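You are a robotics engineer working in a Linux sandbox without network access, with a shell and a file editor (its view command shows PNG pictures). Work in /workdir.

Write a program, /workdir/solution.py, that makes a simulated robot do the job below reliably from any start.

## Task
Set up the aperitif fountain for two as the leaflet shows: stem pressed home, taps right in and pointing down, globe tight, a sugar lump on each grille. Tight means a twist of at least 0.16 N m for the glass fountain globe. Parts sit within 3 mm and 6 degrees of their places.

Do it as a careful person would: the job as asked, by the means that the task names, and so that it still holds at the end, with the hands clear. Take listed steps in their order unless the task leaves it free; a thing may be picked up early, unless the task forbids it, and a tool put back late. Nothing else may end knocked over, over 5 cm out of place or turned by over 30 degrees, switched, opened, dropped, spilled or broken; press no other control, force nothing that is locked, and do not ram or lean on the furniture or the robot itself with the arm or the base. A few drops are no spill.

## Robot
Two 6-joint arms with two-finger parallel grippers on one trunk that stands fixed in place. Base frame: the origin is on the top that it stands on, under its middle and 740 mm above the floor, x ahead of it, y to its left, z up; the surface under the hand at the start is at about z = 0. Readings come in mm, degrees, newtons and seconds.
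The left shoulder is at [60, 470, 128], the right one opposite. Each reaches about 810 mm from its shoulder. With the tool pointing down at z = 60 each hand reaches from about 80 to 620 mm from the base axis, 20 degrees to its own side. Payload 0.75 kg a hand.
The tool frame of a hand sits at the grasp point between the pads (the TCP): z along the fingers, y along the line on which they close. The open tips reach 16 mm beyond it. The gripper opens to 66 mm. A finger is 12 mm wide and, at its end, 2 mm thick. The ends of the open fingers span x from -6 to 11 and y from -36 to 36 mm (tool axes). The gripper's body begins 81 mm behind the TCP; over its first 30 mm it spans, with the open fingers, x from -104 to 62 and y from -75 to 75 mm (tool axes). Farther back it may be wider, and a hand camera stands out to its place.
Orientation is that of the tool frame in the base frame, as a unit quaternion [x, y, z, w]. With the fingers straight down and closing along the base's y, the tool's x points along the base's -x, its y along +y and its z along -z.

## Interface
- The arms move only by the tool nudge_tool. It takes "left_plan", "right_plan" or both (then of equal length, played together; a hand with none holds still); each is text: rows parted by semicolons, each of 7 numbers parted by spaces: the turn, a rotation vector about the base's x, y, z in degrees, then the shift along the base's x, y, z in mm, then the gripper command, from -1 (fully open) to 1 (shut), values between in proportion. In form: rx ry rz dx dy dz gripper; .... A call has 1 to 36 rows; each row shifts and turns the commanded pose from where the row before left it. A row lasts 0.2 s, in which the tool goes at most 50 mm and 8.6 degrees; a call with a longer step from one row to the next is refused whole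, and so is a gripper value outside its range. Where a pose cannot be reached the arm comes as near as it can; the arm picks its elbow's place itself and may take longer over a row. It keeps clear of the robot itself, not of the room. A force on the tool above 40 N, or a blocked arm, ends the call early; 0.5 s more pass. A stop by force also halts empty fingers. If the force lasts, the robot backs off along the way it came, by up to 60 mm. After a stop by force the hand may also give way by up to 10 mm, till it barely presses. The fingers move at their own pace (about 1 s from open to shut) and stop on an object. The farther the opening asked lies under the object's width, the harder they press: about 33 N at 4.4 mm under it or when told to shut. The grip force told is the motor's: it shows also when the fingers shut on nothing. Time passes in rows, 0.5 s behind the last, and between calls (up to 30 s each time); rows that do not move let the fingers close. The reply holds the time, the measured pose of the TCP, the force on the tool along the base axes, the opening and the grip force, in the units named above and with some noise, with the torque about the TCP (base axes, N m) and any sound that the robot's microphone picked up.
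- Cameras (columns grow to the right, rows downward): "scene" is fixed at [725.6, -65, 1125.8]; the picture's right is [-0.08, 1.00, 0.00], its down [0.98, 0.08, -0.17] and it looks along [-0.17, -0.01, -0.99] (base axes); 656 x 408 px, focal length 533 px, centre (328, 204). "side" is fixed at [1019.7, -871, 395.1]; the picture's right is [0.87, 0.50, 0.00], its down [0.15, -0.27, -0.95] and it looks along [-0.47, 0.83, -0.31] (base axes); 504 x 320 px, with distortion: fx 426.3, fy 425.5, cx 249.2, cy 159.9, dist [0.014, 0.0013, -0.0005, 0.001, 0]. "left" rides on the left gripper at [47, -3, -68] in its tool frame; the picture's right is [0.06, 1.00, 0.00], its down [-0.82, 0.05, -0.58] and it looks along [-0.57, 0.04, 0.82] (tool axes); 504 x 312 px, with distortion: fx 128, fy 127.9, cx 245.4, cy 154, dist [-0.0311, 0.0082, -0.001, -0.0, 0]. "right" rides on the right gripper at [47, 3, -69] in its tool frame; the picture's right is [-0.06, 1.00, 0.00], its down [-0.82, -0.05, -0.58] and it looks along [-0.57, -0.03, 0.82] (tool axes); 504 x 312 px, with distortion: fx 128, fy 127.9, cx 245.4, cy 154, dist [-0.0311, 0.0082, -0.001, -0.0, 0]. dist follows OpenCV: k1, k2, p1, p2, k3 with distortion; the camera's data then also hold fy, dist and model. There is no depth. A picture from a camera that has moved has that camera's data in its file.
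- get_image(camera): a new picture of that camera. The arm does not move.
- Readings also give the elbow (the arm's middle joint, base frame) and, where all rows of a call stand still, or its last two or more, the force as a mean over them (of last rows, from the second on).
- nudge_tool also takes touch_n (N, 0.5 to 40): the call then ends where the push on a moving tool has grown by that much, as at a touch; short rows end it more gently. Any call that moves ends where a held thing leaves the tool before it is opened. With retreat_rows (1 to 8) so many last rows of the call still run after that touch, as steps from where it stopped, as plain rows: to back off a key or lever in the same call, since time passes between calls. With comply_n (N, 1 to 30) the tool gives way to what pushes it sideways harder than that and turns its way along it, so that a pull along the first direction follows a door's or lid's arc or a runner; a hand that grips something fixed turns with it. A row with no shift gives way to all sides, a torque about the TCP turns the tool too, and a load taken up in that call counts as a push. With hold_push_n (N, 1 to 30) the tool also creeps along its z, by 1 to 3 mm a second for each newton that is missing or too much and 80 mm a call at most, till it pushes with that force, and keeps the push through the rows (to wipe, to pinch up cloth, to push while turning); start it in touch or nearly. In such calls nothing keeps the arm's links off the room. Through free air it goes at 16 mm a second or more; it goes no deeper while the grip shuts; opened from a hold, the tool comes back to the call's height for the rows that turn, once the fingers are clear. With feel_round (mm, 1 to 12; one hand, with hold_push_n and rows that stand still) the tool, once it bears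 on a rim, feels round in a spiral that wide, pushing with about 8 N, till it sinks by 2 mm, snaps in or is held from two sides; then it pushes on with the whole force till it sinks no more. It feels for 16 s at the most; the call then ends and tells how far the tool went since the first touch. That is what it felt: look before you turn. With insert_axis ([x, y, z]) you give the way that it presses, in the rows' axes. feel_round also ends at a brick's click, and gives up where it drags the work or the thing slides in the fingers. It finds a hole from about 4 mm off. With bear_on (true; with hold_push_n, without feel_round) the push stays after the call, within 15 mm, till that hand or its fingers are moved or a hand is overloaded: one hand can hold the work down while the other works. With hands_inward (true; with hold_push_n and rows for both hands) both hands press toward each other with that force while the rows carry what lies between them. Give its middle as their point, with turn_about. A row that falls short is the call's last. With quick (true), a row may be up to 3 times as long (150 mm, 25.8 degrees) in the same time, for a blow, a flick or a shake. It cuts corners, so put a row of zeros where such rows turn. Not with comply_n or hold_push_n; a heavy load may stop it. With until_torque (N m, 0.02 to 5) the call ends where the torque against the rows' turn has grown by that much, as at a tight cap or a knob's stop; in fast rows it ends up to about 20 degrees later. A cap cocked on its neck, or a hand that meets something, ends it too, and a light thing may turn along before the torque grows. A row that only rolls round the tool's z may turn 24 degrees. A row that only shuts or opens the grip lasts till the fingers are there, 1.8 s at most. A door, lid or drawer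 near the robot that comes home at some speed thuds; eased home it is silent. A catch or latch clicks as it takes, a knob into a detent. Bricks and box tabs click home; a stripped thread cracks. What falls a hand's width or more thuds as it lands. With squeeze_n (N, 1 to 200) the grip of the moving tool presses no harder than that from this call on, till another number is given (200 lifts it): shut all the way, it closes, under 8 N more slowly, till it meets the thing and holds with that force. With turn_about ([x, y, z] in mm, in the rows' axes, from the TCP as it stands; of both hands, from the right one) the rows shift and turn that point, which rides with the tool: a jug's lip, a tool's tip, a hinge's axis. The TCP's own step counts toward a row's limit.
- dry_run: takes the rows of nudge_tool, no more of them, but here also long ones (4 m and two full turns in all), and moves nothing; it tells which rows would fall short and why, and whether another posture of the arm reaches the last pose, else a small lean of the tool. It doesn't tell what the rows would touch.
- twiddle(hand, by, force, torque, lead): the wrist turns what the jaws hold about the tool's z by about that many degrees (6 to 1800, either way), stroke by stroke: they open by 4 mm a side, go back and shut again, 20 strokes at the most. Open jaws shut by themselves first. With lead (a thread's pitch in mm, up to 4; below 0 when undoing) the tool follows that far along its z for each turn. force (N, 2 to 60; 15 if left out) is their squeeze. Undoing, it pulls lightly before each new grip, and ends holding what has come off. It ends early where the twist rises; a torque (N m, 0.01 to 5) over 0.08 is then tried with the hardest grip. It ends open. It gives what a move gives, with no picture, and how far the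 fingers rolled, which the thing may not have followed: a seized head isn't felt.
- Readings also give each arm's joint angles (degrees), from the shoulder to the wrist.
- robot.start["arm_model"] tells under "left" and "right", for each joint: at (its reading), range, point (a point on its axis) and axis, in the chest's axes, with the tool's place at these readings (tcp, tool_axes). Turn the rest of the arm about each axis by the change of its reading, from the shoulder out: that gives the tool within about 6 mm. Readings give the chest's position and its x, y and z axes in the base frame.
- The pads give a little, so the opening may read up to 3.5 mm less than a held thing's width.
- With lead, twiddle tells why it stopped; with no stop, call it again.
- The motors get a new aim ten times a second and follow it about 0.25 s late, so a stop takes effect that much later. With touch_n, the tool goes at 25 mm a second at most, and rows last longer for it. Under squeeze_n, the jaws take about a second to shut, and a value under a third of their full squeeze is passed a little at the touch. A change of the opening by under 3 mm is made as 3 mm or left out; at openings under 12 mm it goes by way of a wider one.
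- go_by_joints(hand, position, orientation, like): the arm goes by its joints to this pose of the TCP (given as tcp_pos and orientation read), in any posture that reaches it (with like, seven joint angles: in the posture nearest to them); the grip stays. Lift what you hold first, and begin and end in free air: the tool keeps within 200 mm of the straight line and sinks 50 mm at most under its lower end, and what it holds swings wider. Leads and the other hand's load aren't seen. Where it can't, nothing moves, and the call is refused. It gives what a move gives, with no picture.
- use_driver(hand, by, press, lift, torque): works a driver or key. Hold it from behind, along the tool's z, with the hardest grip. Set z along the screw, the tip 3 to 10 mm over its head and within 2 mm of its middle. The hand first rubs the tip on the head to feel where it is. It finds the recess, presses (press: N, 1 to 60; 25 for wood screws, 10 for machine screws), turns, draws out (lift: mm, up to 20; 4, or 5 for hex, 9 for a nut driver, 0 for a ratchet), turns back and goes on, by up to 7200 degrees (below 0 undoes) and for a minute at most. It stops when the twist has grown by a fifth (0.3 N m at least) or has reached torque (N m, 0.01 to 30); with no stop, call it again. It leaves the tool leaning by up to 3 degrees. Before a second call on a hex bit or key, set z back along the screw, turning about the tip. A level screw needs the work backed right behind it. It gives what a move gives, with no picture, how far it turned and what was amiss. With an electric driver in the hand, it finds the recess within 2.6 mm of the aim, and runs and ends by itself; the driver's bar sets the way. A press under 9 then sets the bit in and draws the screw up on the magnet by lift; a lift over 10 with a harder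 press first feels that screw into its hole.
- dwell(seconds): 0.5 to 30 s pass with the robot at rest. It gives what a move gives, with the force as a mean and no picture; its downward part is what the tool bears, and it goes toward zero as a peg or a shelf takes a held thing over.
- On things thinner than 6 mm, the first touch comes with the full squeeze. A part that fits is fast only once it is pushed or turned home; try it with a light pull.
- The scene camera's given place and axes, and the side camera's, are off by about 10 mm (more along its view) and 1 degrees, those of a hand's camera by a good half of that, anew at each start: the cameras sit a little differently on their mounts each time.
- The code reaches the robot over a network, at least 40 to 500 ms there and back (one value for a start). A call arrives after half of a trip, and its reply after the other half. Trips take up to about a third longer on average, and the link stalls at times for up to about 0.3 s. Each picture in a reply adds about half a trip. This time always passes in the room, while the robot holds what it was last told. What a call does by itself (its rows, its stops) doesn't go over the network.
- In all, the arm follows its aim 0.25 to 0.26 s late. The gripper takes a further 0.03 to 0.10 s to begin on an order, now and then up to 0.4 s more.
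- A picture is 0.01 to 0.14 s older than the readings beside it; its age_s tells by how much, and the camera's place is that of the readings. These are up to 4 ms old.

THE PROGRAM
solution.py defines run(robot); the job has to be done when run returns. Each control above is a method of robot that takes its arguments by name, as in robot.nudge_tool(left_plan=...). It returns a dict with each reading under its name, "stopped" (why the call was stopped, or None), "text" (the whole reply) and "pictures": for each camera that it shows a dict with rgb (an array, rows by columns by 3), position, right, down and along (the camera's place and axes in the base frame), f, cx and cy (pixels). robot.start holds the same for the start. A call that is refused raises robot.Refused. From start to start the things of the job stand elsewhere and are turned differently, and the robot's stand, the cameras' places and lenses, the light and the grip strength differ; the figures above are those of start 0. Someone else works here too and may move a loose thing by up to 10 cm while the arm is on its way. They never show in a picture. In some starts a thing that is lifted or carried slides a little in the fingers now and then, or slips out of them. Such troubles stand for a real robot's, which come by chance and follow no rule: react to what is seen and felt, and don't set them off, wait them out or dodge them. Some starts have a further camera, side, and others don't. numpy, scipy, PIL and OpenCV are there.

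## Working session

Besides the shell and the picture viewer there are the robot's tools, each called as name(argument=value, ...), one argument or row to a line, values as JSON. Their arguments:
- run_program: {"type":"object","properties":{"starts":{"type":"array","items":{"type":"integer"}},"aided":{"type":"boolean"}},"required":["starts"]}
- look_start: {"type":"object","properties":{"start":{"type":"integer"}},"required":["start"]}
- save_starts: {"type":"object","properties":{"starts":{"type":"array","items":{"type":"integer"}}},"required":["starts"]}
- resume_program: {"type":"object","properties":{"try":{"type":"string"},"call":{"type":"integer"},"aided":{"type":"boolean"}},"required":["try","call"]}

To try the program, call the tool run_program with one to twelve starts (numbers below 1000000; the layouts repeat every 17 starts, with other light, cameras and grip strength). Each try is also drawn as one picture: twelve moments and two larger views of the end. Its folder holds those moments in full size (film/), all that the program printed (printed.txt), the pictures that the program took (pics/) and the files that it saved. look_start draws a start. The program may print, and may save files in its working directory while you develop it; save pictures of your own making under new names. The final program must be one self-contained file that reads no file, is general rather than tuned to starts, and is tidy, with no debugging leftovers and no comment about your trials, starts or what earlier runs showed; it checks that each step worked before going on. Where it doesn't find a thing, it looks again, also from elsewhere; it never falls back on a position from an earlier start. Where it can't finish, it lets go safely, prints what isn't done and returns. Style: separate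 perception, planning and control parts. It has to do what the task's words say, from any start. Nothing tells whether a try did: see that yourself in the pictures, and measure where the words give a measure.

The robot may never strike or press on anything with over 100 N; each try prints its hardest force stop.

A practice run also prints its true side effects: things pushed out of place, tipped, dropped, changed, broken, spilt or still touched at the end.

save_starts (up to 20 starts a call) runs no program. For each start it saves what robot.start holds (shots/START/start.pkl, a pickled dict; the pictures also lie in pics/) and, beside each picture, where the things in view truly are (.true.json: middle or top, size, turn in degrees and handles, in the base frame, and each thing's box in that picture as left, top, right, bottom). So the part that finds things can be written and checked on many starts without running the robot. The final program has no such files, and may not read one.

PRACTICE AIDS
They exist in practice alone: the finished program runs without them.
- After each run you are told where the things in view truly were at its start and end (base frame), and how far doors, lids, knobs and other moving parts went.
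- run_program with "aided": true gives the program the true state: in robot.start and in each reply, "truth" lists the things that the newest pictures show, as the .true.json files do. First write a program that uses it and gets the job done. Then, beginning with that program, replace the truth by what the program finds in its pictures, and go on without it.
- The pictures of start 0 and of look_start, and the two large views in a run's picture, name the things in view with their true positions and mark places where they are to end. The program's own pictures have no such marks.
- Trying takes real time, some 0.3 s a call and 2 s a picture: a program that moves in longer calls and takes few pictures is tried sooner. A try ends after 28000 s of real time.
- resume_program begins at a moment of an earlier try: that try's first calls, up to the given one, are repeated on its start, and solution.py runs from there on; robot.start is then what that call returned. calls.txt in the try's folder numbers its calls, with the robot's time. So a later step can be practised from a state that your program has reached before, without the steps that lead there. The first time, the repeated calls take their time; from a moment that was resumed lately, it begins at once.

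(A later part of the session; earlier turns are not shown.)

```bash
cd /workdir; cat src/08_room.py; sed -n 1,108p src/04_parts.py
```

```text
ROUGHLY_FLAT = [30, 30, 0.1, 0.05, 0.05, 2]     # how unsure the first pose of a thing is that lies flat on the table


class Room:
    """What is known of the hands, the cameras and the things on the table."""

    def __init__(self, start):
        self.belief = Belief()
        self.tools = {side: Tool(self.belief, Arm(start, side)) for side in SIDES}
        self.cameras = {"scene": Frame(self.belief, camera_pose(start["pictures"]["scene"]), [10, 10, 16, 1, 1, 1])}
        for side, tool in self.tools.items():
            mount = inverse(read_tcp(start, side)) @ camera_pose(start["pictures"][side])
            self.cameras[side] = Frame(self.belief, mount, [6, 6, 6, 0.5, 0.5, 0.5], tool)
        self.jaws = Body(self.belief, Kind("finger", FINGERS[1], "dark"), np.eye(4), np.zeros(6))
        self.bodies, self.clutter, self.front = [], [], None
        self.suspect = []   # balls round spots where something may lie that has not been made out
        self.read(start)

    def read(self, reply):
        for side, tool in self.tools.items():
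            joints, tcp = np.delete(reply[side + "_joint angles"], 2), read_tcp(reply, side)
            finer = tool.parent.arm.nearest(tcp, joints)
            if np.abs(finer - joints).max() < 0.25:
                joints = (joints + finer) / 2
            tool.read(joints, tcp, reply[side + "_finger_gap"])

    def add(self, kind, pose, sigma):
        self.bodies.append(Body(self.belief, kind, pose, sigma))
        return self.bodies[-1]

    def arm_as_balls(self, side, at_tool):
        linkage = self.tools[side].parent
        centres, radii, _ = arm_balls(linkage.arm, linkage.joints + linkage.offsets, at_tool)
        return Balls(apply(linkage.stand, centres), radii), np.eye(4)

    def blockers(self, camera, but=None):
        """All that may hide something from a camera."""
        found = [(body.shape, body.pose()) for body in self.bodies if body is not but and body.known and not body.shape.glassy]
        for side, tool in self.tools.items():
            found += tool.fingers() + ([] if side == camera else [self.arm_as_balls(side, GRIPPER_BALLS)])
        return found

    def calibrate_mount(self, picture):
        """Finds where a hand's camera sits, from the dark fingers in its picture."""
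        tool, camera = self.tools[picture.camera], self.cameras[picture.camera]
        dark = 1 / (1 + np.exp((picture.rgb.max(2) - 85) / 10))
        for size, spreads in ((4, (8, 8, 5, 5, 3, 3, 2, 2)), (1.6, (3, 3, 2, 2))):
            picture.pose = camera.pose()
            seen = [(Edges(picture, shape, pose, spacing=5), pose) for shape, pose in tool.fingers()]
            points = np.vstack([apply(pose, edges.local[edges.contours]) for edges, pose in seen])
            normals = np.vstack([edges.normals[edges.contours] for edges, _ in seen])

            def score(samples, spread):
                pixels = picture.project(points - size * samples[:, None])
                inner, outer = (sample(blurred(dark, spread), pixels + normals * spread * s) for s in (-1.2, 1.2))
                return (inner - outer).mean(1)

            camera.reset(tool, shift(size * cross_entropy(score, 3, spreads)) @ picture.pose, [1.5] * 3 + [0.45] * 3)
        matches = []
        for shape, pose in tool.fingers() * 2:
            self.jaws.shape = shape
            self.jaws.reset(tool, pose, [0.15] * 3 + [0.1] * 3)
            matches.append(sight(self.jaws, camera, picture, []) or 0)
        return min(matches[2:]) > self.jaws.kind.least_match

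    def see(self, picture, bodies=None):
        """Learns from a picture, beginning with the largest things in it."""
        camera = self.cameras[picture.camera]
        picture.pose = camera.pose()

        def looming(body):
            return picture.focal[0] * body.shape.radius / norm(body.middle() - place(picture.pose))

        for body in sorted(bodies or self.bodies, key=lambda b: (b.kind not in FLAT, -looming(b))):
            body.match = None
            if body.known and body.kind is not LEAFLET and looming(body) > (9 if body.inspected else 13):
                body.match = sight(body, camera, picture, self.blockers(picture.camera, body))
            picture.matches[body] = body.match or 0

    def lay(self, body, pose, sigma):
        """Notes that a thing lies on the table, where it is known as well as the nearest board is."""
        body.reset(self.landmark(place(pose)), pose, sigma, shift(apply(pose, body.shape.middle)))
        body.known = True

    def landmark(self, point):
        """The nearest board, or else the fixed camera."""
        return min(self.of_kind(*BOARDS), key=lambda board: norm(board.middle() - point), default=self.cameras["scene"])

    def under(self, point):
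        """The spot on the ground under a point."""
        return point * [1, 1, 0] + Z * self.ground(point)

    def held_by(self, side):
        return next((body for body in self.bodies if body.parent is self.tools[side]), None)

    def of_kind(self, *kinds):
        return [body for body in self.bodies if body.kind in kinds]

    def ground(self, points):
        """The height of the plinth, a board or the table under points."""
        heights = np.zeros(np.shape(points)[:-1])
        for body in self.of_kind(*FLAT):
            half, top = ((125, 60), SLAB) if body.kind is PLINTH else ((145, 135), BOARD_TOP)
            heights[np.all(np.abs(apply(inverse(body.pose()), points)[..., :2]) < half, -1)] = top
        return heights


class Finder:
    """Seeks things all over the table in one picture, leaving out what is accounted for."""

    def __init__(self, room, picture):
        self.room, self.picture = room, picture
        picture.pose = room.cameras[picture.camera].pose()
        arms = [room.arm_as_balls(side, gripper_balls(tool.gap)) for side, tool in room.tools.items() if side != picture.camera]
        self.hidden = picture.covered(arms, 9) | picture.covered(sum((tool.fingers() for tool in room.tools.values()), []), 4)
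        self.views = [(picture, room.blockers(picture.camera))]

    def evidence(self, hue, hidden=-0.6):
        known = [(body.shape, body.pose()) for body in self.room.bodies if body.known and body.kind not in BOARDS]
        taken = self.picture.covered(known + self.room.clutter, 2)
        return np.where(self.hidden, hidden, np.where(taken, -0.6, 2 * hue - 1))

    def table_front(self):
        """How far ahead the table reaches."""
        plain = from_above(self.picture, 1 - 2 * np.minimum(2 * self.picture.standout, 1), 0)[:, 40:-40].mean(1)
        return GRID[np.cumsum(plain * (GRID[:, 0, 0] > 450)).argmax(), 0, 0]

    def on_table(self):
        return (GRID[..., 0] > 190) & (GRID[..., 0] < self.room.front + 10)

    def flattened(self, pose):
        return frame(self.picture.on_plane(self.picture.project(place(pose)), 0), Z, pose[:3, 0])

    def flat_things(self, kinds, count):
        """The kinds and poses of large flat things that look alike at first sight, as they do when turned round."""
        found = []
        for score, pose in likely_poses(kinds[0], self.picture, self.evidence(self.picture.hues[kinds[0].colour], 0), self.on_table()):
            if score > 0.6 and len(found) < count:
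                fits = [(kind, *polish(kind, pose @ turn(Z, angle), self.views)) for kind in kinds for angle in range(0, 360, 90)]
                kind, pose, *_ = max(fits, key=lambda fit: fit[-1])
                found.append((kind, self.flattened(pose)))
        return found

    def moved(self, body):
        """The pose of a flat thing that may have been pushed over the table by a hand's width."""
        steps = np.arange(-108, 109, 4)
        blockers = [blocker for blocker in self.views[0][1] if norm(place(blocker[1]) - body.middle()) > 200]
        poses = body.pose() @ turn(Z, np.arange(-30, 31, 3))
        return self.flattened(best_fit(body.kind, poses, np.array(list(itertools.product(steps, steps, [0]))), [(self.picture, blockers)], 3)[0])

    def leaflet(self):
        """The pose of the leaflet, which stands between the arms and faces the work."""
        between_the_arms = (GRID[..., 0] < 330) & (np.abs(GRID[..., 1]) < 330)
        facing = [pose for pose in lying_poses(LEAFLET, 2) if pose[0, 0] > 0.8]
        evidence = self.evidence(self.picture.hues["pale"], 0)
        found = likely_poses(LEAFLET, self.picture, evidence, between_the_arms, facing, [200, 0, 130] - place(self.picture.pose))
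        return self.flattened(polish(LEAFLET, found[0][1], self.views)[0]) if found else None

    def clutter(self):
        """Balls over all that is too large to be a part."""
        unknown = (from_above(self.picture, self.evidence(self.picture.standout), 40) > 0) & (GRID[..., 0] < self.room.front - 40)
        cores = cv2.erode((unknown & self.on_table()).astype(np.uint8), disc(62 / CELL), borderValue=0)
        spots = GRID[::8, ::8][(unknown & (cv2.dilate(cores, disc(100 / CELL)) > 0))[::8, ::8]]
        return [(Balls(np.vstack([spots + 25 * Z, spots + 70 * Z]), np.full(2 * len(spots), 28)), np.eye(4))] if len(spots) else []

    def part(self, kind, shunned=(), near=None):
        """The likeliest pose of a part, away from spots where it was sought in vain; None if none is likely."""
        allowed, line = self.on_table(), -Z
        for spot in shunned:
            allowed &= norm((GRID - spot)[..., :2]) > 22
        if near is not None:
            allowed &= norm((GRID - near)[..., :2]) < 70 + kind.shape.radius
            line = near - place(self.picture.pose)
        likely = likely_poses(kind, self.picture, self.evidence(self.picture.hues[kind.colour]), allowed, line=line)
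        best = (0, None)
        for score, pose in likely:
            if score > max(0.3, likely[0][0] - 0.15):
                pose, _, merit = fit_lying(kind, self.room.under(apply(pose, kind.shape.middle)), self.views, 3)
                best = max(best, (score + merit / 2, pose), key=lambda found: found[0])
        return best[1]


def finger_shape(side):
    """One finger, with the origin on the tool's axis moved out by half of the opening."""
    def p(x, y, z):
        return np.array([x, side * y, z])

    shape, inner = Shape(1.0, shade=-1), -side * Y
    shape.edge(p(-2.4, 0, 16), p(-27.8, 7, -55), inner, -X)
    shape.edge(p(7.4, 2.1, 16), p(18.4, 25.7, -38), X, Z - inner)
    shape.edge(p(-2.4, 0, 16), p(7.4, 0, 16), inner, Z)
    shape.edge(p(-19.5, 7.7, -65), p(-19.5, 7.7, -78), inner, -X)
    shape.edge(p(0.7, 1.9, -3.3), p(-18.3, 7.3, -55.4), inner, inner)
    shape.edge(p(15.9, 7.3, -55.4), p(-18.3, 7.3, -55.4), inner, inner)
    spokes = np.array([[np.cos(a), 0, np.sin(a)] for a in np.linspace(-60, 20, 12) * RAD])
    bulge = p(16.1, 26.7, -49) + 10.27 * spokes
    for a, b, spoke in zip(bulge, bulge[1:], spokes):
        shape.edge(a, b, spoke, -inner)
    blade = [p(-2.4, 0, 16), p(7.4, 0, 16), p(-2.4, 2.1, 16), p(7.4, 2.1, 16),
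             p(17.5, 5.4, -38), p(18.4, 25.7, -38), p(-27.8, 7, -55), p(-24, 26.7, -55), p(16, 7, -55)]
    root = [p(x, y, z) for y in (7.7, 26.7) for x, z in ((22, -41), (26.4, -49), (20, -81), (-19.5, -81), (-19.5, -50))]
    return shape.solid(blade).solid(root).finish()


FINGERS = {side: finger_shape(side) for side in (1, -1)}

EYE, GAZE = np.array([47, 0, -68]), unit([-0.57, 0, 0.82])    # about where the camera sits and looks, in tool axes

# Balls that cover the arm's links, the gripper and one finger (y from the pad outward): x, y, z, radius, margin.
UPPER_ARM_BALLS = np.array([[0, y, z, 30, 11] for y in (-26, 26) for z in np.linspace(90, 306, 7)])
FOREARM_BALLS = np.array([[0, 0, z, 34, 15] for z in np.linspace(45, 261, 7)])
GRIPPER_BALLS = np.array([
    *([0, y, -92, 20, 7] for y in (-62, -37, -12, 12, 37, 62)),
    *([x, y, z, 17, 6] for x, z in ((-97, -113), (-79, -121)) for y in (-10, 10)),
    [-50, 0, -112, 22, 7], [52, 0, -76, 14, 6], [35, 0, -88, 11, 6],
    [0, 0, -125, 32, 8], [0, 0, -160, 30, 8], [0, 0, -200, 36, 10]], float)
FINGER_BALLS = np.array([
    [-0.4, 1.2, 14, 2, 0.8], [5.4, 1.2, 14, 2, 0.8], [-1, 2, 10, 3, 0.8], [5, 2, 10, 3, 0.8],
    [-2, 3.2, 5, 4, 0.8], [5.5, 3.2, 5, 4, 0.8], [-4, 5.8, -3, 5.2, 1], [6, 5.8, -3, 5.2, 1],
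    [-6, 9.5, -15, 7.5, 1.5], [6.5, 9.5, -15, 7.5, 1.5], [-9, 13.5, -30, 10, 2], [7, 13.5, -30, 10, 2],
    [-16, 17, -49, 12, 3], [0, 17, -49, 12, 3], [15, 17, -49, 12, 3], [-9, 17, -69, 13, 3], [9, 17, -69, 13, 3]])


def gripper_balls(gap):
    fingers = [(FINGER_BALLS + [0, gap / 2, 0, 0, 0]) * [1, side, 1, 1, 1] for side in (1, -1)]
    return np.vstack([GRIPPER_BALLS, *fingers])


def arm_balls(arm, joints, at_tool):
    """Centres, radii and margins of balls that cover an arm, and of those given in its tool's axes."""
    links = arm.links(joints)
    groups = ((links[1], UPPER_ARM_BALLS), (links[2], FOREARM_BALLS), (links[-1], at_tool))
    return np.concatenate([apply(link, balls[:, :3]) for link, balls in groups], -2), *np.vstack([b for _, b in groups])[:, 3:].T


class Balls:
    """Balls in the room, which can be in the way like a shape."""

    def __init__(self, centres, radii):
        self.centres, self.radii = centres, radii
        self.middle = centres.mean(0)
        self.radius = (norm(centres - self.middle) + radii).max()

    @property
    def corners(self):
        return self.centres[:, None] + self.radii[:, None, None] * SPOKES

    def clearance(self, points):
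        return (cdist(points, self.centres) - self.radii).min(1)

    def hides(self, eye, points, slack=0.0):
        rays, centres = points - eye, self.centres - eye
        reach, lengths = rays @ centres.T, (rays * rays).sum(1)[:, None]
        share = np.clip(reach / lengths, 0, 1)
        return ((centres * centres).sum(1) - 2 * share * reach + share ** 2 * lengths < (self.radii - slack) ** 2).any(1)


def leaning(angle):
    return turn(Y, angle)[:3, 2]


class Kind:
    """A kind of thing: its shape and colour, how it can lie, where it can be pinched, and its symmetry."""

    def __init__(self, name, shape, colour, least_match=0.45, rests=(Z,), ups=(), pinches=(), alike=(np.eye(4),)):
        self.name, self.shape, self.colour, self.least_match = name, shape.finish(), colour, least_match
        self.rests = rests          # its own directions that point up when it lies firmly on the table
        self.ups = (*rests, *ups)   # and those that do when it is found lying about
        self.pinches = pinches      # middle, closing axis, width and cost
        self.alike = np.array(alike)
        self.leanings = []          # directions all round, one for all that are alike
        for up in (turn(Z, bearing)[:3, :3] @ leaning(tilt) for tilt in range(0, 181, 20) for bearing in range(0, 360, 15)):
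            if all(angle_between(self.alike[:, :3, :3] @ up, other).min() > (19 if len(alike) > 4 else 27) for other in self.leanings):
                self.leanings.append(up)
        points = shape.rims[:, 0]
        chosen = [points[0]]
        while len(chosen) < 40 and cdist(points, chosen).min(1).max() > 7:
            chosen.append(points[cdist(points, chosen).min(1).argmax()])
        self.balls = np.array([[*point, 3, 0] for point in chosen])


def rounded(length, width, radii):
    """A rectangle with round corners of one radius at +x and another at -x."""
    outline = []
    for quarter, corner in enumerate(rectangle(2, 2)):
        radius, angles = radii[int(corner[0] < 0)], (quarter + np.linspace(0, 1, 7)) * np.pi / 2
        outline.extend(corner * [length / 2 - radius, width / 2 - radius] + radius * np.stack([np.cos(angles), np.sin(angles)], 1))
    return np.array(outline)
```

```bash
cd /workdir; cat exp/common.py; cat tr.sh; cat dev.py; cat sub.py; cat build.sh; cp -r src src_ctx11
```

```text
import pickle,time,traceback,os,io
np.set_printoptions(precision=2,suppress=True,linewidth=200)
def things_of(e): return e['truth'] if isinstance(e['truth'],list) else e['truth']['things']
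KINDS={k.name:k for k in (PLINTH,LEAFLET,STEM,GLASS,GRILLE,LUMP,TAP,KEY,GLOBE,*BOARDS)}
BY_WORD=dict(stem=STEM,glass=GLASS,grille=GRILLE,lump=LUMP,tap=TAP,key=KEY,globe=GLOBE)
OUT=[]
def say(*a):
    s=' '.join(('%.2f'%x if isinstance(x,(float,np.floating)) else str(x)) for x in a)
    open('trace.txt','a').write(s+'\n')
class Spy:
    """dev wrapper: counts and logs calls"""
    def __init__(s,robot): s.r=robot; s.start=robot.start; s.Refused=robot.Refused; s.n=0; s.log=[]; s.truth=None
    def __getattr__(s,name):
        def call(**k):
            r=getattr(s.r,name)(**k); s.n+=1
            if 'truth' in r and name=='get_image': s.truth=things_of(r)
            s.log.append((s.n,name,k,{a:b for a,b in r.items() if a not in('pictures',)}))
            if name!='get_image':
                extra=[l for l in r['text'].split('\n') if not l.startswith(('left_','right_','t:','chest'))]
                extra=[l for l in extra if l.strip()]
                extra=[l for l in extra if 'joints allow' not in l]
                if extra or r.get('stopped'): say('  #',s.n,extra)
            return r
        return call
class Pk(pickle.Pickler):
    def persistent_id(s,o):
        if isinstance(o,Spy): return 'robot'
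        if isinstance(o,Kind) and o.name in KINDS: return 'k'+o.name
        if isinstance(o,Shape):
            for k in KINDS.values():
                if o is k.shape: return 's'+k.name
        if isinstance(o,type) and o.__name__ in globals() and globals()[o.__name__] is o and o.__module__==Kind.__module__: return 'c'+o.__name__
    def reducer_override(s,o):
        if type(o).__module__==Kind.__module__ and not isinstance(o,type) and hasattr(o,'__dict__') and not callable(o):
            return object.__new__,(type(o),),{k:v for k,v in o.__dict__.items() if k not in('prepare','place_plinth','tints','standout','colours','greenery','hues')}
        return NotImplemented
def unpk(f,robot):
    class U(pickle.Unpickler):
        def persistent_load(s,i):
            return robot if i=='robot' else KINDS[i[1:]] if i[0]=='k' else KINDS[i[1:]].shape if i[0]=='s' else globals()[i[1:]]
    return U(open(f,'rb') if isinstance(f,str) else f).load()
def checkpoint(w,tag,*more):
    os.makedirs('ck',exist_ok=True); Pk(open('ck/%04d_%s.pkl'%(w.robot.n,tag),'wb')).dump((w.robot.n,w,*more)); say('== checkpoint',w.robot.n,tag)
def overlay(room,P,n):
    os.makedirs('ov',exist_ok=True); k=2.4
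    im=cv2.resize(np.clip(P.rgb[...,::-1],0,255).astype(np.uint8),None,fx=k,fy=k,interpolation=cv2.INTER_CUBIC)
    P.pose=room.cameras[P.camera].pose()
    for b in room.bodies:
        if b.known and b.kind is not LEAFLET:
            for p in Edges(P,b.shape,b.pose(),room.blockers(P.camera,b),spacing=3).pixels:
                cv2.circle(im,(int(((p[0]+.5)*k-.5)*16),int(((p[1]+.5)*k-.5)*16)),14,(0,255,0) if b.seen() else (0,0,255) if b.match else (255,0,255),-1,cv2.LINE_AA,4)
    cv2.imwrite('ov/%04d_%s.jpg'%(n,P.camera),im,[1,80])
def snapshot(w,P):
    import zlib
    os.makedirs('st',exist_ok=True); f=io.BytesIO(); Q=copy.copy(P); Q.rgb=P.rgb.astype(np.uint8)
    Pk(f).dump((w.room,Q,w.robot.truth)); open('st/%04d_%s.z'%(w.robot.n,P.camera),'wb').write(zlib.compress(f.getvalue(),1))
def unsnap(fn):
    import zlib
    room,P,truth=unpk(io.BytesIO(zlib.decompress(open(fn,'rb').read())),None); P.matches={}; P.rgb=P.rgb.astype(np.float32)
    return room,P,truth
def look(w,camera,bodies=None):
    t=time.time(); P=w.photograph(camera); snapshot(w,P); w.room.see(P,bodies)
    say('  look',w.robot.n,camera,' '.join('%s:%.2f'%(b.kind.name.split()[-1],b.match) for b in w.room.bodies if b.match is not None and b.known),'(%.1fs)'%(time.time()-t))
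    overlay(w.room,P,w.robot.n); return P
Scout.look=look
def traced(cls,name,fn):
    f=getattr(cls,name)
    def g(*a,**k):
        r=f(*a,**k)
        try: fn(r,*a,**k)
        except Exception as e: say('LOGERR',name,repr(e))
        return r
    setattr(cls,name,g)
def state(h):
    r=h.reply; s=h.side
    return 'F',np.array(r[s+'_contact_force']),'T',np.array(r[s+'_ft_torque']),'gap',h.tool.gap,'sur',h.command-h.linkage.joints-h.leads(h.linkage.joints).mean(0)
traced(Hand,'glide',lambda r,h,goal,*a,**k:say('    glide',h.robot.n,h.side[0],'miss',difference(h.tool.pose(),goal).round(1),'push',float(norm(h.push)),*state(h)))
traced(Hand,'settle',lambda r,h,goal,*a,**k:say('    settle',h.robot.n,h.side[0],'%.1f'%r,difference(h.tool.pose(),goal).round(1)))
traced(Hand,'travel',lambda r,h,goal,*a,**k:say('    travel',h.robot.n,h.side[0],'q',h.linkage.joints.round(0),'miss',difference(h.tool.pose(),goal).round(1) if goal.ndim>1 else ''))
traced(Hand,'set_jaws',lambda r,h,*a,**k:say('    jaws',h.robot.n,a,'gap',h.tool.gap,'grip',h.reply[h.side+'_gripper_force']))
def true_of(w,part):
    c=[t for t in w.robot.truth or [] if 'size' in t and not t['name'].startswith('board') and t['name'].split()[-1]==part.kind.name.split()[-1]]
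    if not c: return 'no truth'
    t=min(c,key=lambda t:norm(t['centre']-part.middle())); return t['centre'],t['yaw'],t['tilt'],'est',part.middle(),float(heading(part.pose()[:3,0])),float(angle_between(part.pose()[:3,2],Z))
def rel(part,seat): return difference(inverse(seat.pose())@part.pose()@shift(FITS[part.kind].tip),shift(FITS[part.kind].tip))
def nm(k): return k.name.split()[-1]
def before(cls,name,fn):
    f=getattr(cls,name)
    def g(*a,**k):
        fn(*a,**k); return f(*a,**k)
    setattr(cls,name,g)
def timed(name):
    f=globals()[name]
    def g(*a,**k):
        t=time.process_time(); r=f(*a,**k); t=time.process_time()-t
        if t>4: say('    slow',name,'%.0fs'%t)
        return r
    globals()[name]=g
for _n in ('plan_seating','plan_detour','plan_plinth','plan_view','plan_stroke','fit_lying','fit_held','plan_laying_down'): timed(_n)
before(Job,'advance',lambda w:checkpoint(w,'next'))
before(Job,'recover',lambda w:checkpoint(w,'recover'))
traced(Scout,'survey',lambda r,w:[say('survey',b.kind.name,b.known,*true_of(w,b)) for b in w.room.bodies if b.kind not in BOARDS])
traced(Scout,'fit',lambda r,w,part,views,**k:say('  fit',w.robot.n,nm(part.kind),r,part.match,*true_of(w,part)))
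traced(Job,'choose',lambda r,w,seats:say('choose',nm(r[0].kind),r[2].side,'cost',r[2].cost,'width',r[2].width,*(['tilt',float(angle_between((r[2].goal@r[2].grip)[:3,2],-Z)),'xup',float((r[2].goal@r[2].grip)[2,0])] if r[2].side else [])))
before(Worker,'drag',lambda w,tr:say('drag',tr.side,tr.cost,difference(tr.goal,w.plinth.pose())[[0,1,5]]))
traced(Worker,'drag',lambda r,w,tr:say('dragged',difference(tr.goal,w.plinth.pose())[[0,1,5]],*true_of(w,w.plinth)))
traced(Worker,'lift',lambda r,w,part,tr:say('lifted',w.robot.n,nm(part.kind),difference(inverse(part.local),tr.grip).round(1),part.match,*true_of(w,part)))
traced(Worker,'measure',lambda r,w,hand,part,*a:say('  measured',w.robot.n,*true_of(w,part)))
traced(Hand,'press',lambda r,h,*a,**k:say('  pressed',h.robot.n,'left',r,'push',float(norm(h.push)),h.heard))
traced(Worker,'insert',lambda r,w,hand,part,seat:say('inside',w.robot.n,rel(part,seat)))
traced(Worker,'press_home',lambda r,w,hand,part,seat:say('home',w.robot.n,rel(part,seat),r))
traced(Worker,'put_down',lambda r,w,hand,part,*a:say('put down',w.robot.n,*true_of(w,part)))
traced(Job,'confirm',lambda r,w,seat,*a:say('CONFIRM',w.robot.n,nm(seat.kind),seat.done,*([rel(seat.part,seat).round(1),*true_of(w,seat.part)[:3],'plinth',*true_of(w,w.plinth)[:2]] if seat.part else [])))
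traced(Worker,'stroke',lambda r,w,hand,seat,*a:say('stroke',w.robot.n,r[0],'h',float(seat.height(w.room.of_kind(GLOBE)[0])),*true_of(w,w.room.of_kind(GLOBE)[0])[:2],*true_of(w,w.plinth)[:2]))
traced(Job,'review',lambda r,w:say('REVIEW',w.robot.n,*['%s%s'%(nm(s.kind),rel(s.part,s).round(1)) for s in w.seats if s.part]))
_print=print
SAID=[]
def print(*a):
    say('!!!!',*a); _print(*a); SAID.append(a)
    if SAID[-3:]==[a]*3 or len(SAID)>7: raise RuntimeError('dev stop')
def run(robot):
    spy=Spy(robot); t=time.time()
    try:
        if robot.start['t']>0:
            spy.n,w=unpk(open('/workdir/exp/resume.txt').read().split()[0],spy); w.room.read(robot.start)
            w.__dict__.setdefault('drags',9); w.__dict__.setdefault('reviewed',False)
            for st in w.seats: st.__dict__.setdefault('unscrewed',FITS[st.kind].thread)
            if 'recover' in open('/workdir/exp/resume.txt').read(): w.recover()
        else: w=Job(spy)
        main(w)
        say('END',[nm(s.kind) for s in w.seats if not s.done],'calls',spy.n,'real %.0f cpu %.0f'%(time.time()-t,time.process_time()))
    except Exception as e:
        say(traceback.format_exc())
        if "dev stop" not in str(e): _print(traceback.format_exc()[-250:])
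    pickle.dump(spy.log,open('log.pkl','wb'))
def main(w): w.run()
#!/bin/bash
# ./tr.sh RUN START [width] : short trace
grep -v "^    glide\|^  look\|^    travel\|^    settle\|^    jaws\|^== check\|^survey" /workdir/runs/$1_start$2/trace.txt | grep -v "stops so far\|^  File\|^    [~^a-z]*[~^]" | sed 's/  */ /g; s/\.0\([],]\)/\1/g; s/\.00 / /g' | cut -c1-${3:-170}
import glob,pickle,sys,time,json,os
for _f in sorted(glob.glob('/workdir/src/[0-9][0-9]_*.py')): exec(compile(open(_f).read(),_f,'exec'))
np.set_printoptions(precision=2,suppress=True,linewidth=200)
def load(p): return pickle.load(open(p,'rb'))
def start_of(s): return load(f'/workdir/shots/{s}/start.pkl')
def sheet(tiles,cols,fn='/workdir/v/a.jpg'):
    tiles=list(tiles)
    while len(tiles)%cols: tiles.append(tiles[0]*0)
    cv2.imwrite(fn,np.vstack([np.hstack(tiles[i:i+cols]) for i in range(0,len(tiles),cols)]),[1,88])
def zoom(P,uv,half,size,marks=(),gamma=0.85,label=''):
    size=np.broadcast_to(size,2); k=size[0]/(2*half); M=np.array([[k,0,size[0]/2-uv[0]*k],[0,k,size[1]/2-uv[1]*k]])
    im=cv2.warpAffine(P.rgb[...,::-1],M,tuple(int(s) for s in size),flags=cv2.INTER_CUBIC)
    im=np.ascontiguousarray((255*(np.clip(im,0,255)/255.)**gamma).astype(np.uint8))
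    for pts,col in marks:
        for p in np.asarray(pts).reshape(-1,2)@M[:,:2].T+M[:,2]:
            if np.all(np.abs(p)<5000): cv2.circle(im,(int(p[0]*16),int(p[1]*16)),18,col,-1,cv2.LINE_AA,4)
    cv2.putText(im,str(label),(4,16),0,0.5,(0,0,255),1)
    return im
def tcp_read(r,h):
    T=shift(r[h+'_tcp_pos']); T[:3,:3]=Rotation.from_quat(r[h+'_orientation']).as_matrix(); return T
def load_common():
    g=globals(); src=open('/workdir/exp/common.py').read().replace("open('trace.txt','a').write(s+'\\n')","pass"); src=src[:src.index('_print=print')]
    exec(compile(src,'common','exec'),g)
def snaps(run): return sorted(glob.glob(f'/workdir/runs/{run}/st/*.z'))
def snap(run,n): return unsnap(max(f for f in snaps(run) if int(f.split('/')[-1][:4])<=n))
import glob
def sub(a,b,count=1):
    fs=[f for f in sorted(glob.glob('/workdir/src/[0-9]*.py')) if a in open(f).read()]
    assert len(fs)==1,(len(fs),a)
    s=open(fs[0]).read(); assert s.count(a)==count,(s.count(a),a); open(fs[0],'w').write(s.replace(a,b))
#!/bin/bash
# ./build.sh [dev files...] -> solution.py
cd /workdir; cat $(ls src/[0-9][0-9]_*.py | LC_ALL=C sort) "$@" > solution.py; python3 -m py_compile solution.py && wc -l solution.py
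```

```bash
cd /workdir; cat src/01_geometry.py | sed -n 1,132p | grep -n "^def \|^[A-Z_, ]* = " ; cat pr.py; cat k1.py; python3 tools_show.py 6 | grep -i key
```

```text
29:X, Y, Z = np.eye(3)
30:RAD = np.pi / 180
33:def unit(v):
38:def norm(v):
42:def shift(v):
50:def turn(axis, angle=1.0):
59:def turn_about(point, axis, angle=1.0):
63:def frame(origin, z, x):
72:def inverse(pose):
76:def place(pose):
80:def apply(pose, points):
88:def rotation_vector(pose):
94:def difference(a, b):
99:def nudged(pose, step):
107:def distance(a, b):
113:def angle_between(a, b):
117:def heading(v):
121:def twists(pose):
127:def carried(pose):
# paper run: python3 pr.py "[layouts]" : plans all steps from true poses
exec(open('/workdir/dev.py').read()); load_common()
def truth(s):
    th={}
    for c,u in itertools.product(['scene','side','left','right'],(s,s+17)):
        try: d=json.load(open(f'/workdir/shots/{u}/pics/000_{c}.true.json'))
        except: continue
        for t in d['things']:
            if 'size' in t and not any(k[0]==t['name'] and norm(np.subtract(v['centre'],t['centre']))<25 for k,v in th.items()): th[(t['name'],str(t['centre']))]=t
    return list(th.values())
class R:
    def __init__(s,st): s.start=st
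def make(s,sign):
    w=Job(R(start_of(s))); room=w.room; sg=np.zeros(6); room.front=720
    for k in SIDES: room.tools[k].read(Hand.PARKED,room.tools[k].parent.arm.tcp(Hand.PARKED),66)
    for t in truth(s):
        n=t['name']; c=np.array(t['centre'],float); pose=shift(c*[1,1,0])@turn(Z,t['yaw']); word=n.split()[-1]
        if n.startswith('board'): room.add(BOARDS['globe' in n],pose,sg)
        elif word=='plinth': w.plinth=room.add(PLINTH,pose,sg)
        elif word=='leaflet': room.add(LEAFLET,pose@turn(Z,-90)@shift(96*X),sg)
        elif word in BY_WORD:
            k=BY_WORD[word]; tl=t['tilt']
            r=turn(Y,-tl) if k is TAP and tl<40 else turn(X,sign*tl)
            b=room.add(k,shift(c)@turn(Z,t['yaw'])@r@shift(-k.shape.middle),sg); b.inspected=True; w.parts.append(b)
    for b in w.parts:
        low=(apply(b.pose(),b.shape.hull)[:,2]).min()-room.ground(b.middle())
        if low<0: b.reset(None,shift(-low*Z)@b.pose(),sg)
    for kind,host,places in STEPS: w.seats+=[Seat(kind,body,local,FITS[kind].thread) for body in room.of_kind(host) for local in places]
    return w
def paper(s,sign):
    w=make(s,sign); room=w.room; t=time.time(); out=[]
    if len(w.parts)!=12: out.append('PARTS %d'%len(w.parts))
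    tr=0
    for _ in range(4):
        T=plan_plinth(room,w.plinth)
        if not T: break
        w.plinth.reset(None,T.goal,np.zeros(6)); tr+=1
    out.append('pl(%.0f,%.0f,%.0f)%s'%(*place(w.plinth.pose())[:2],heading(w.plinth.pose()[:3,0]),'*'*tr))
    for _ in range(20):
        undone=[x for x in w.seats if not x.done]
        if not undone: break
        seats=[x for x in undone if x.kind is undone[0].kind][:len(w.loose(undone[0].kind))]
        if not seats: undone[0].done=True; continue
        part,seat,T=w.choose(seats)
        if T.detour:
            out.append('%s:DETOUR(%.1f)'%(nm(part.kind),T.cost)); part.reset(None,T.goal,np.zeros(6)); continue
        out.append('%s:%s%.1f'%(nm(part.kind)[:3],(T.side or 'NONE ')[0],T.cost))
        part.reset(seat.host,seat.pose(),np.zeros(6)); seat.part,seat.done=part,True
    g=w.room.of_kind(GLOBE)[0]; poses,_,_,costs=grips(GLOBE)
    out.append('sweep '+'/'.join(str(plan_stroke(Space(room,side,[g],alone=True),w.seats[-1].pose()@shift(3*Z),poses,costs)[1]) for side in SIDES))
    print(s,sign,' '.join(out),'%.0fs'%(time.time()-t),flush=True)
def limiting(space,joints,gap):
    at=gripper_balls(gap); c,r,m=arm_balls(space.arm,joints,at); out=[]
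    for shape,pose in space.obstacles:
        f=shape.clearance(apply(inverse(pose),c))-r-m; i=f.argmin(); k=i-(len(r)-len(at))
        out.append((round(float(f[i]),1),next((K.name for K in KINDS.values() if K.shape is shape),'balls'),at[k].tolist() if k>=0 else 'arm%d'%i))
    f=c[:,2]-r-m; i=f.argmin(); k=i-(len(r)-len(at)); out.append((round(float(f[i]),1),'table',at[k].tolist() if k>=0 else 'arm%d'%i))
    return sorted(out,key=lambda o:o[0])[:2]
if __name__=='__main__':
  for s in eval(sys.argv[1]):
    for sign in eval(sys.argv[2]): paper(s,sign)
exec(open('/workdir/dev.py').read())
load_common()
n,w=unpk(sys.argv[1],None)
room=w.room
print('plinth',place(w.plinth.pose()),heading(w.plinth.pose()[:3,0]))
for part in w.loose(KEY):
  for seat in [s for s in w.seats if s.kind is KEY and not s.part]:
    print('part',part.middle(),'up',part.pose()[2,:3],'seat',place(seat.pose()))
    for side in SIDES:
        space=Space(room,side,[part],alone=True)
        poses,widths,middles,costs=grips(KEY)
        take=Stop(space,part.pose()@KEY.alike@poses[:,None],45*Z,True)
        ends=(seat.pose()[None][:,None]@KEY.alike).reshape(-1,4,4)
        leave=Stop(space,ends@poses[:,None],approach(seat),False,apply(seat.pose(),FITS[KEY].tip))
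        t=np.array([take.best(r,widths[r])[0] if np.isfinite(take.costs[r].min()) else np.inf for r in range(len(poses))])
        l=np.array([leave.best(r,widths[r])[0] if np.isfinite(leave.costs[r].min()) else np.inf for r in range(len(poses))])
        print(side,len(poses),'take reach',np.isfinite(take.costs.min(1)).sum(),'ok',np.isfinite(t).sum(),t.min(),'leave reach',np.isfinite(leave.costs.min(1)).sum(),'ok',np.isfinite(l).sum(),l.min(),'both',(t+l).min())
        def desc(r): 
            P=poses[r]; return 'w%.0f z%s x%s'%(widths[r],P[:3,2].round(2),P[:3,0].round(1))
        if len(sys.argv)>2:
          for r in np.argsort(t)[:4]: print('   take',t[r].round(1),desc(r))
          for r in np.argsort(l)[:4]: print('   leave',l[r].round(1),desc(r))
        if len(sys.argv)>2 and side=='left':
          for r in range(len(poses)):
            if widths[r]>20 and poses[r][2,2]<-0.3 and poses[r][1,2]>0 and poses[r][0,1]>0: print(desc(r),'d %.0f'%middles[r][2] if 0 else apply(inverse(poses[r]),middles[r]).round(0),take.costs[r].round(1),t[r].round(1),leave.costs[r].round(1),l[r].round(1))
          for b in room.bodies: 
            if b.known: print(b.kind.name,b.middle().round(0),round(float(heading(b.pose()[:3,0]))))
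          print(len(room.clutter),len(room.suspect))
  black tap key      [505, -285, 23] yaw -143 tilt 0 
  black tap key      [441, 488, 23] yaw -16 tilt 0 
```

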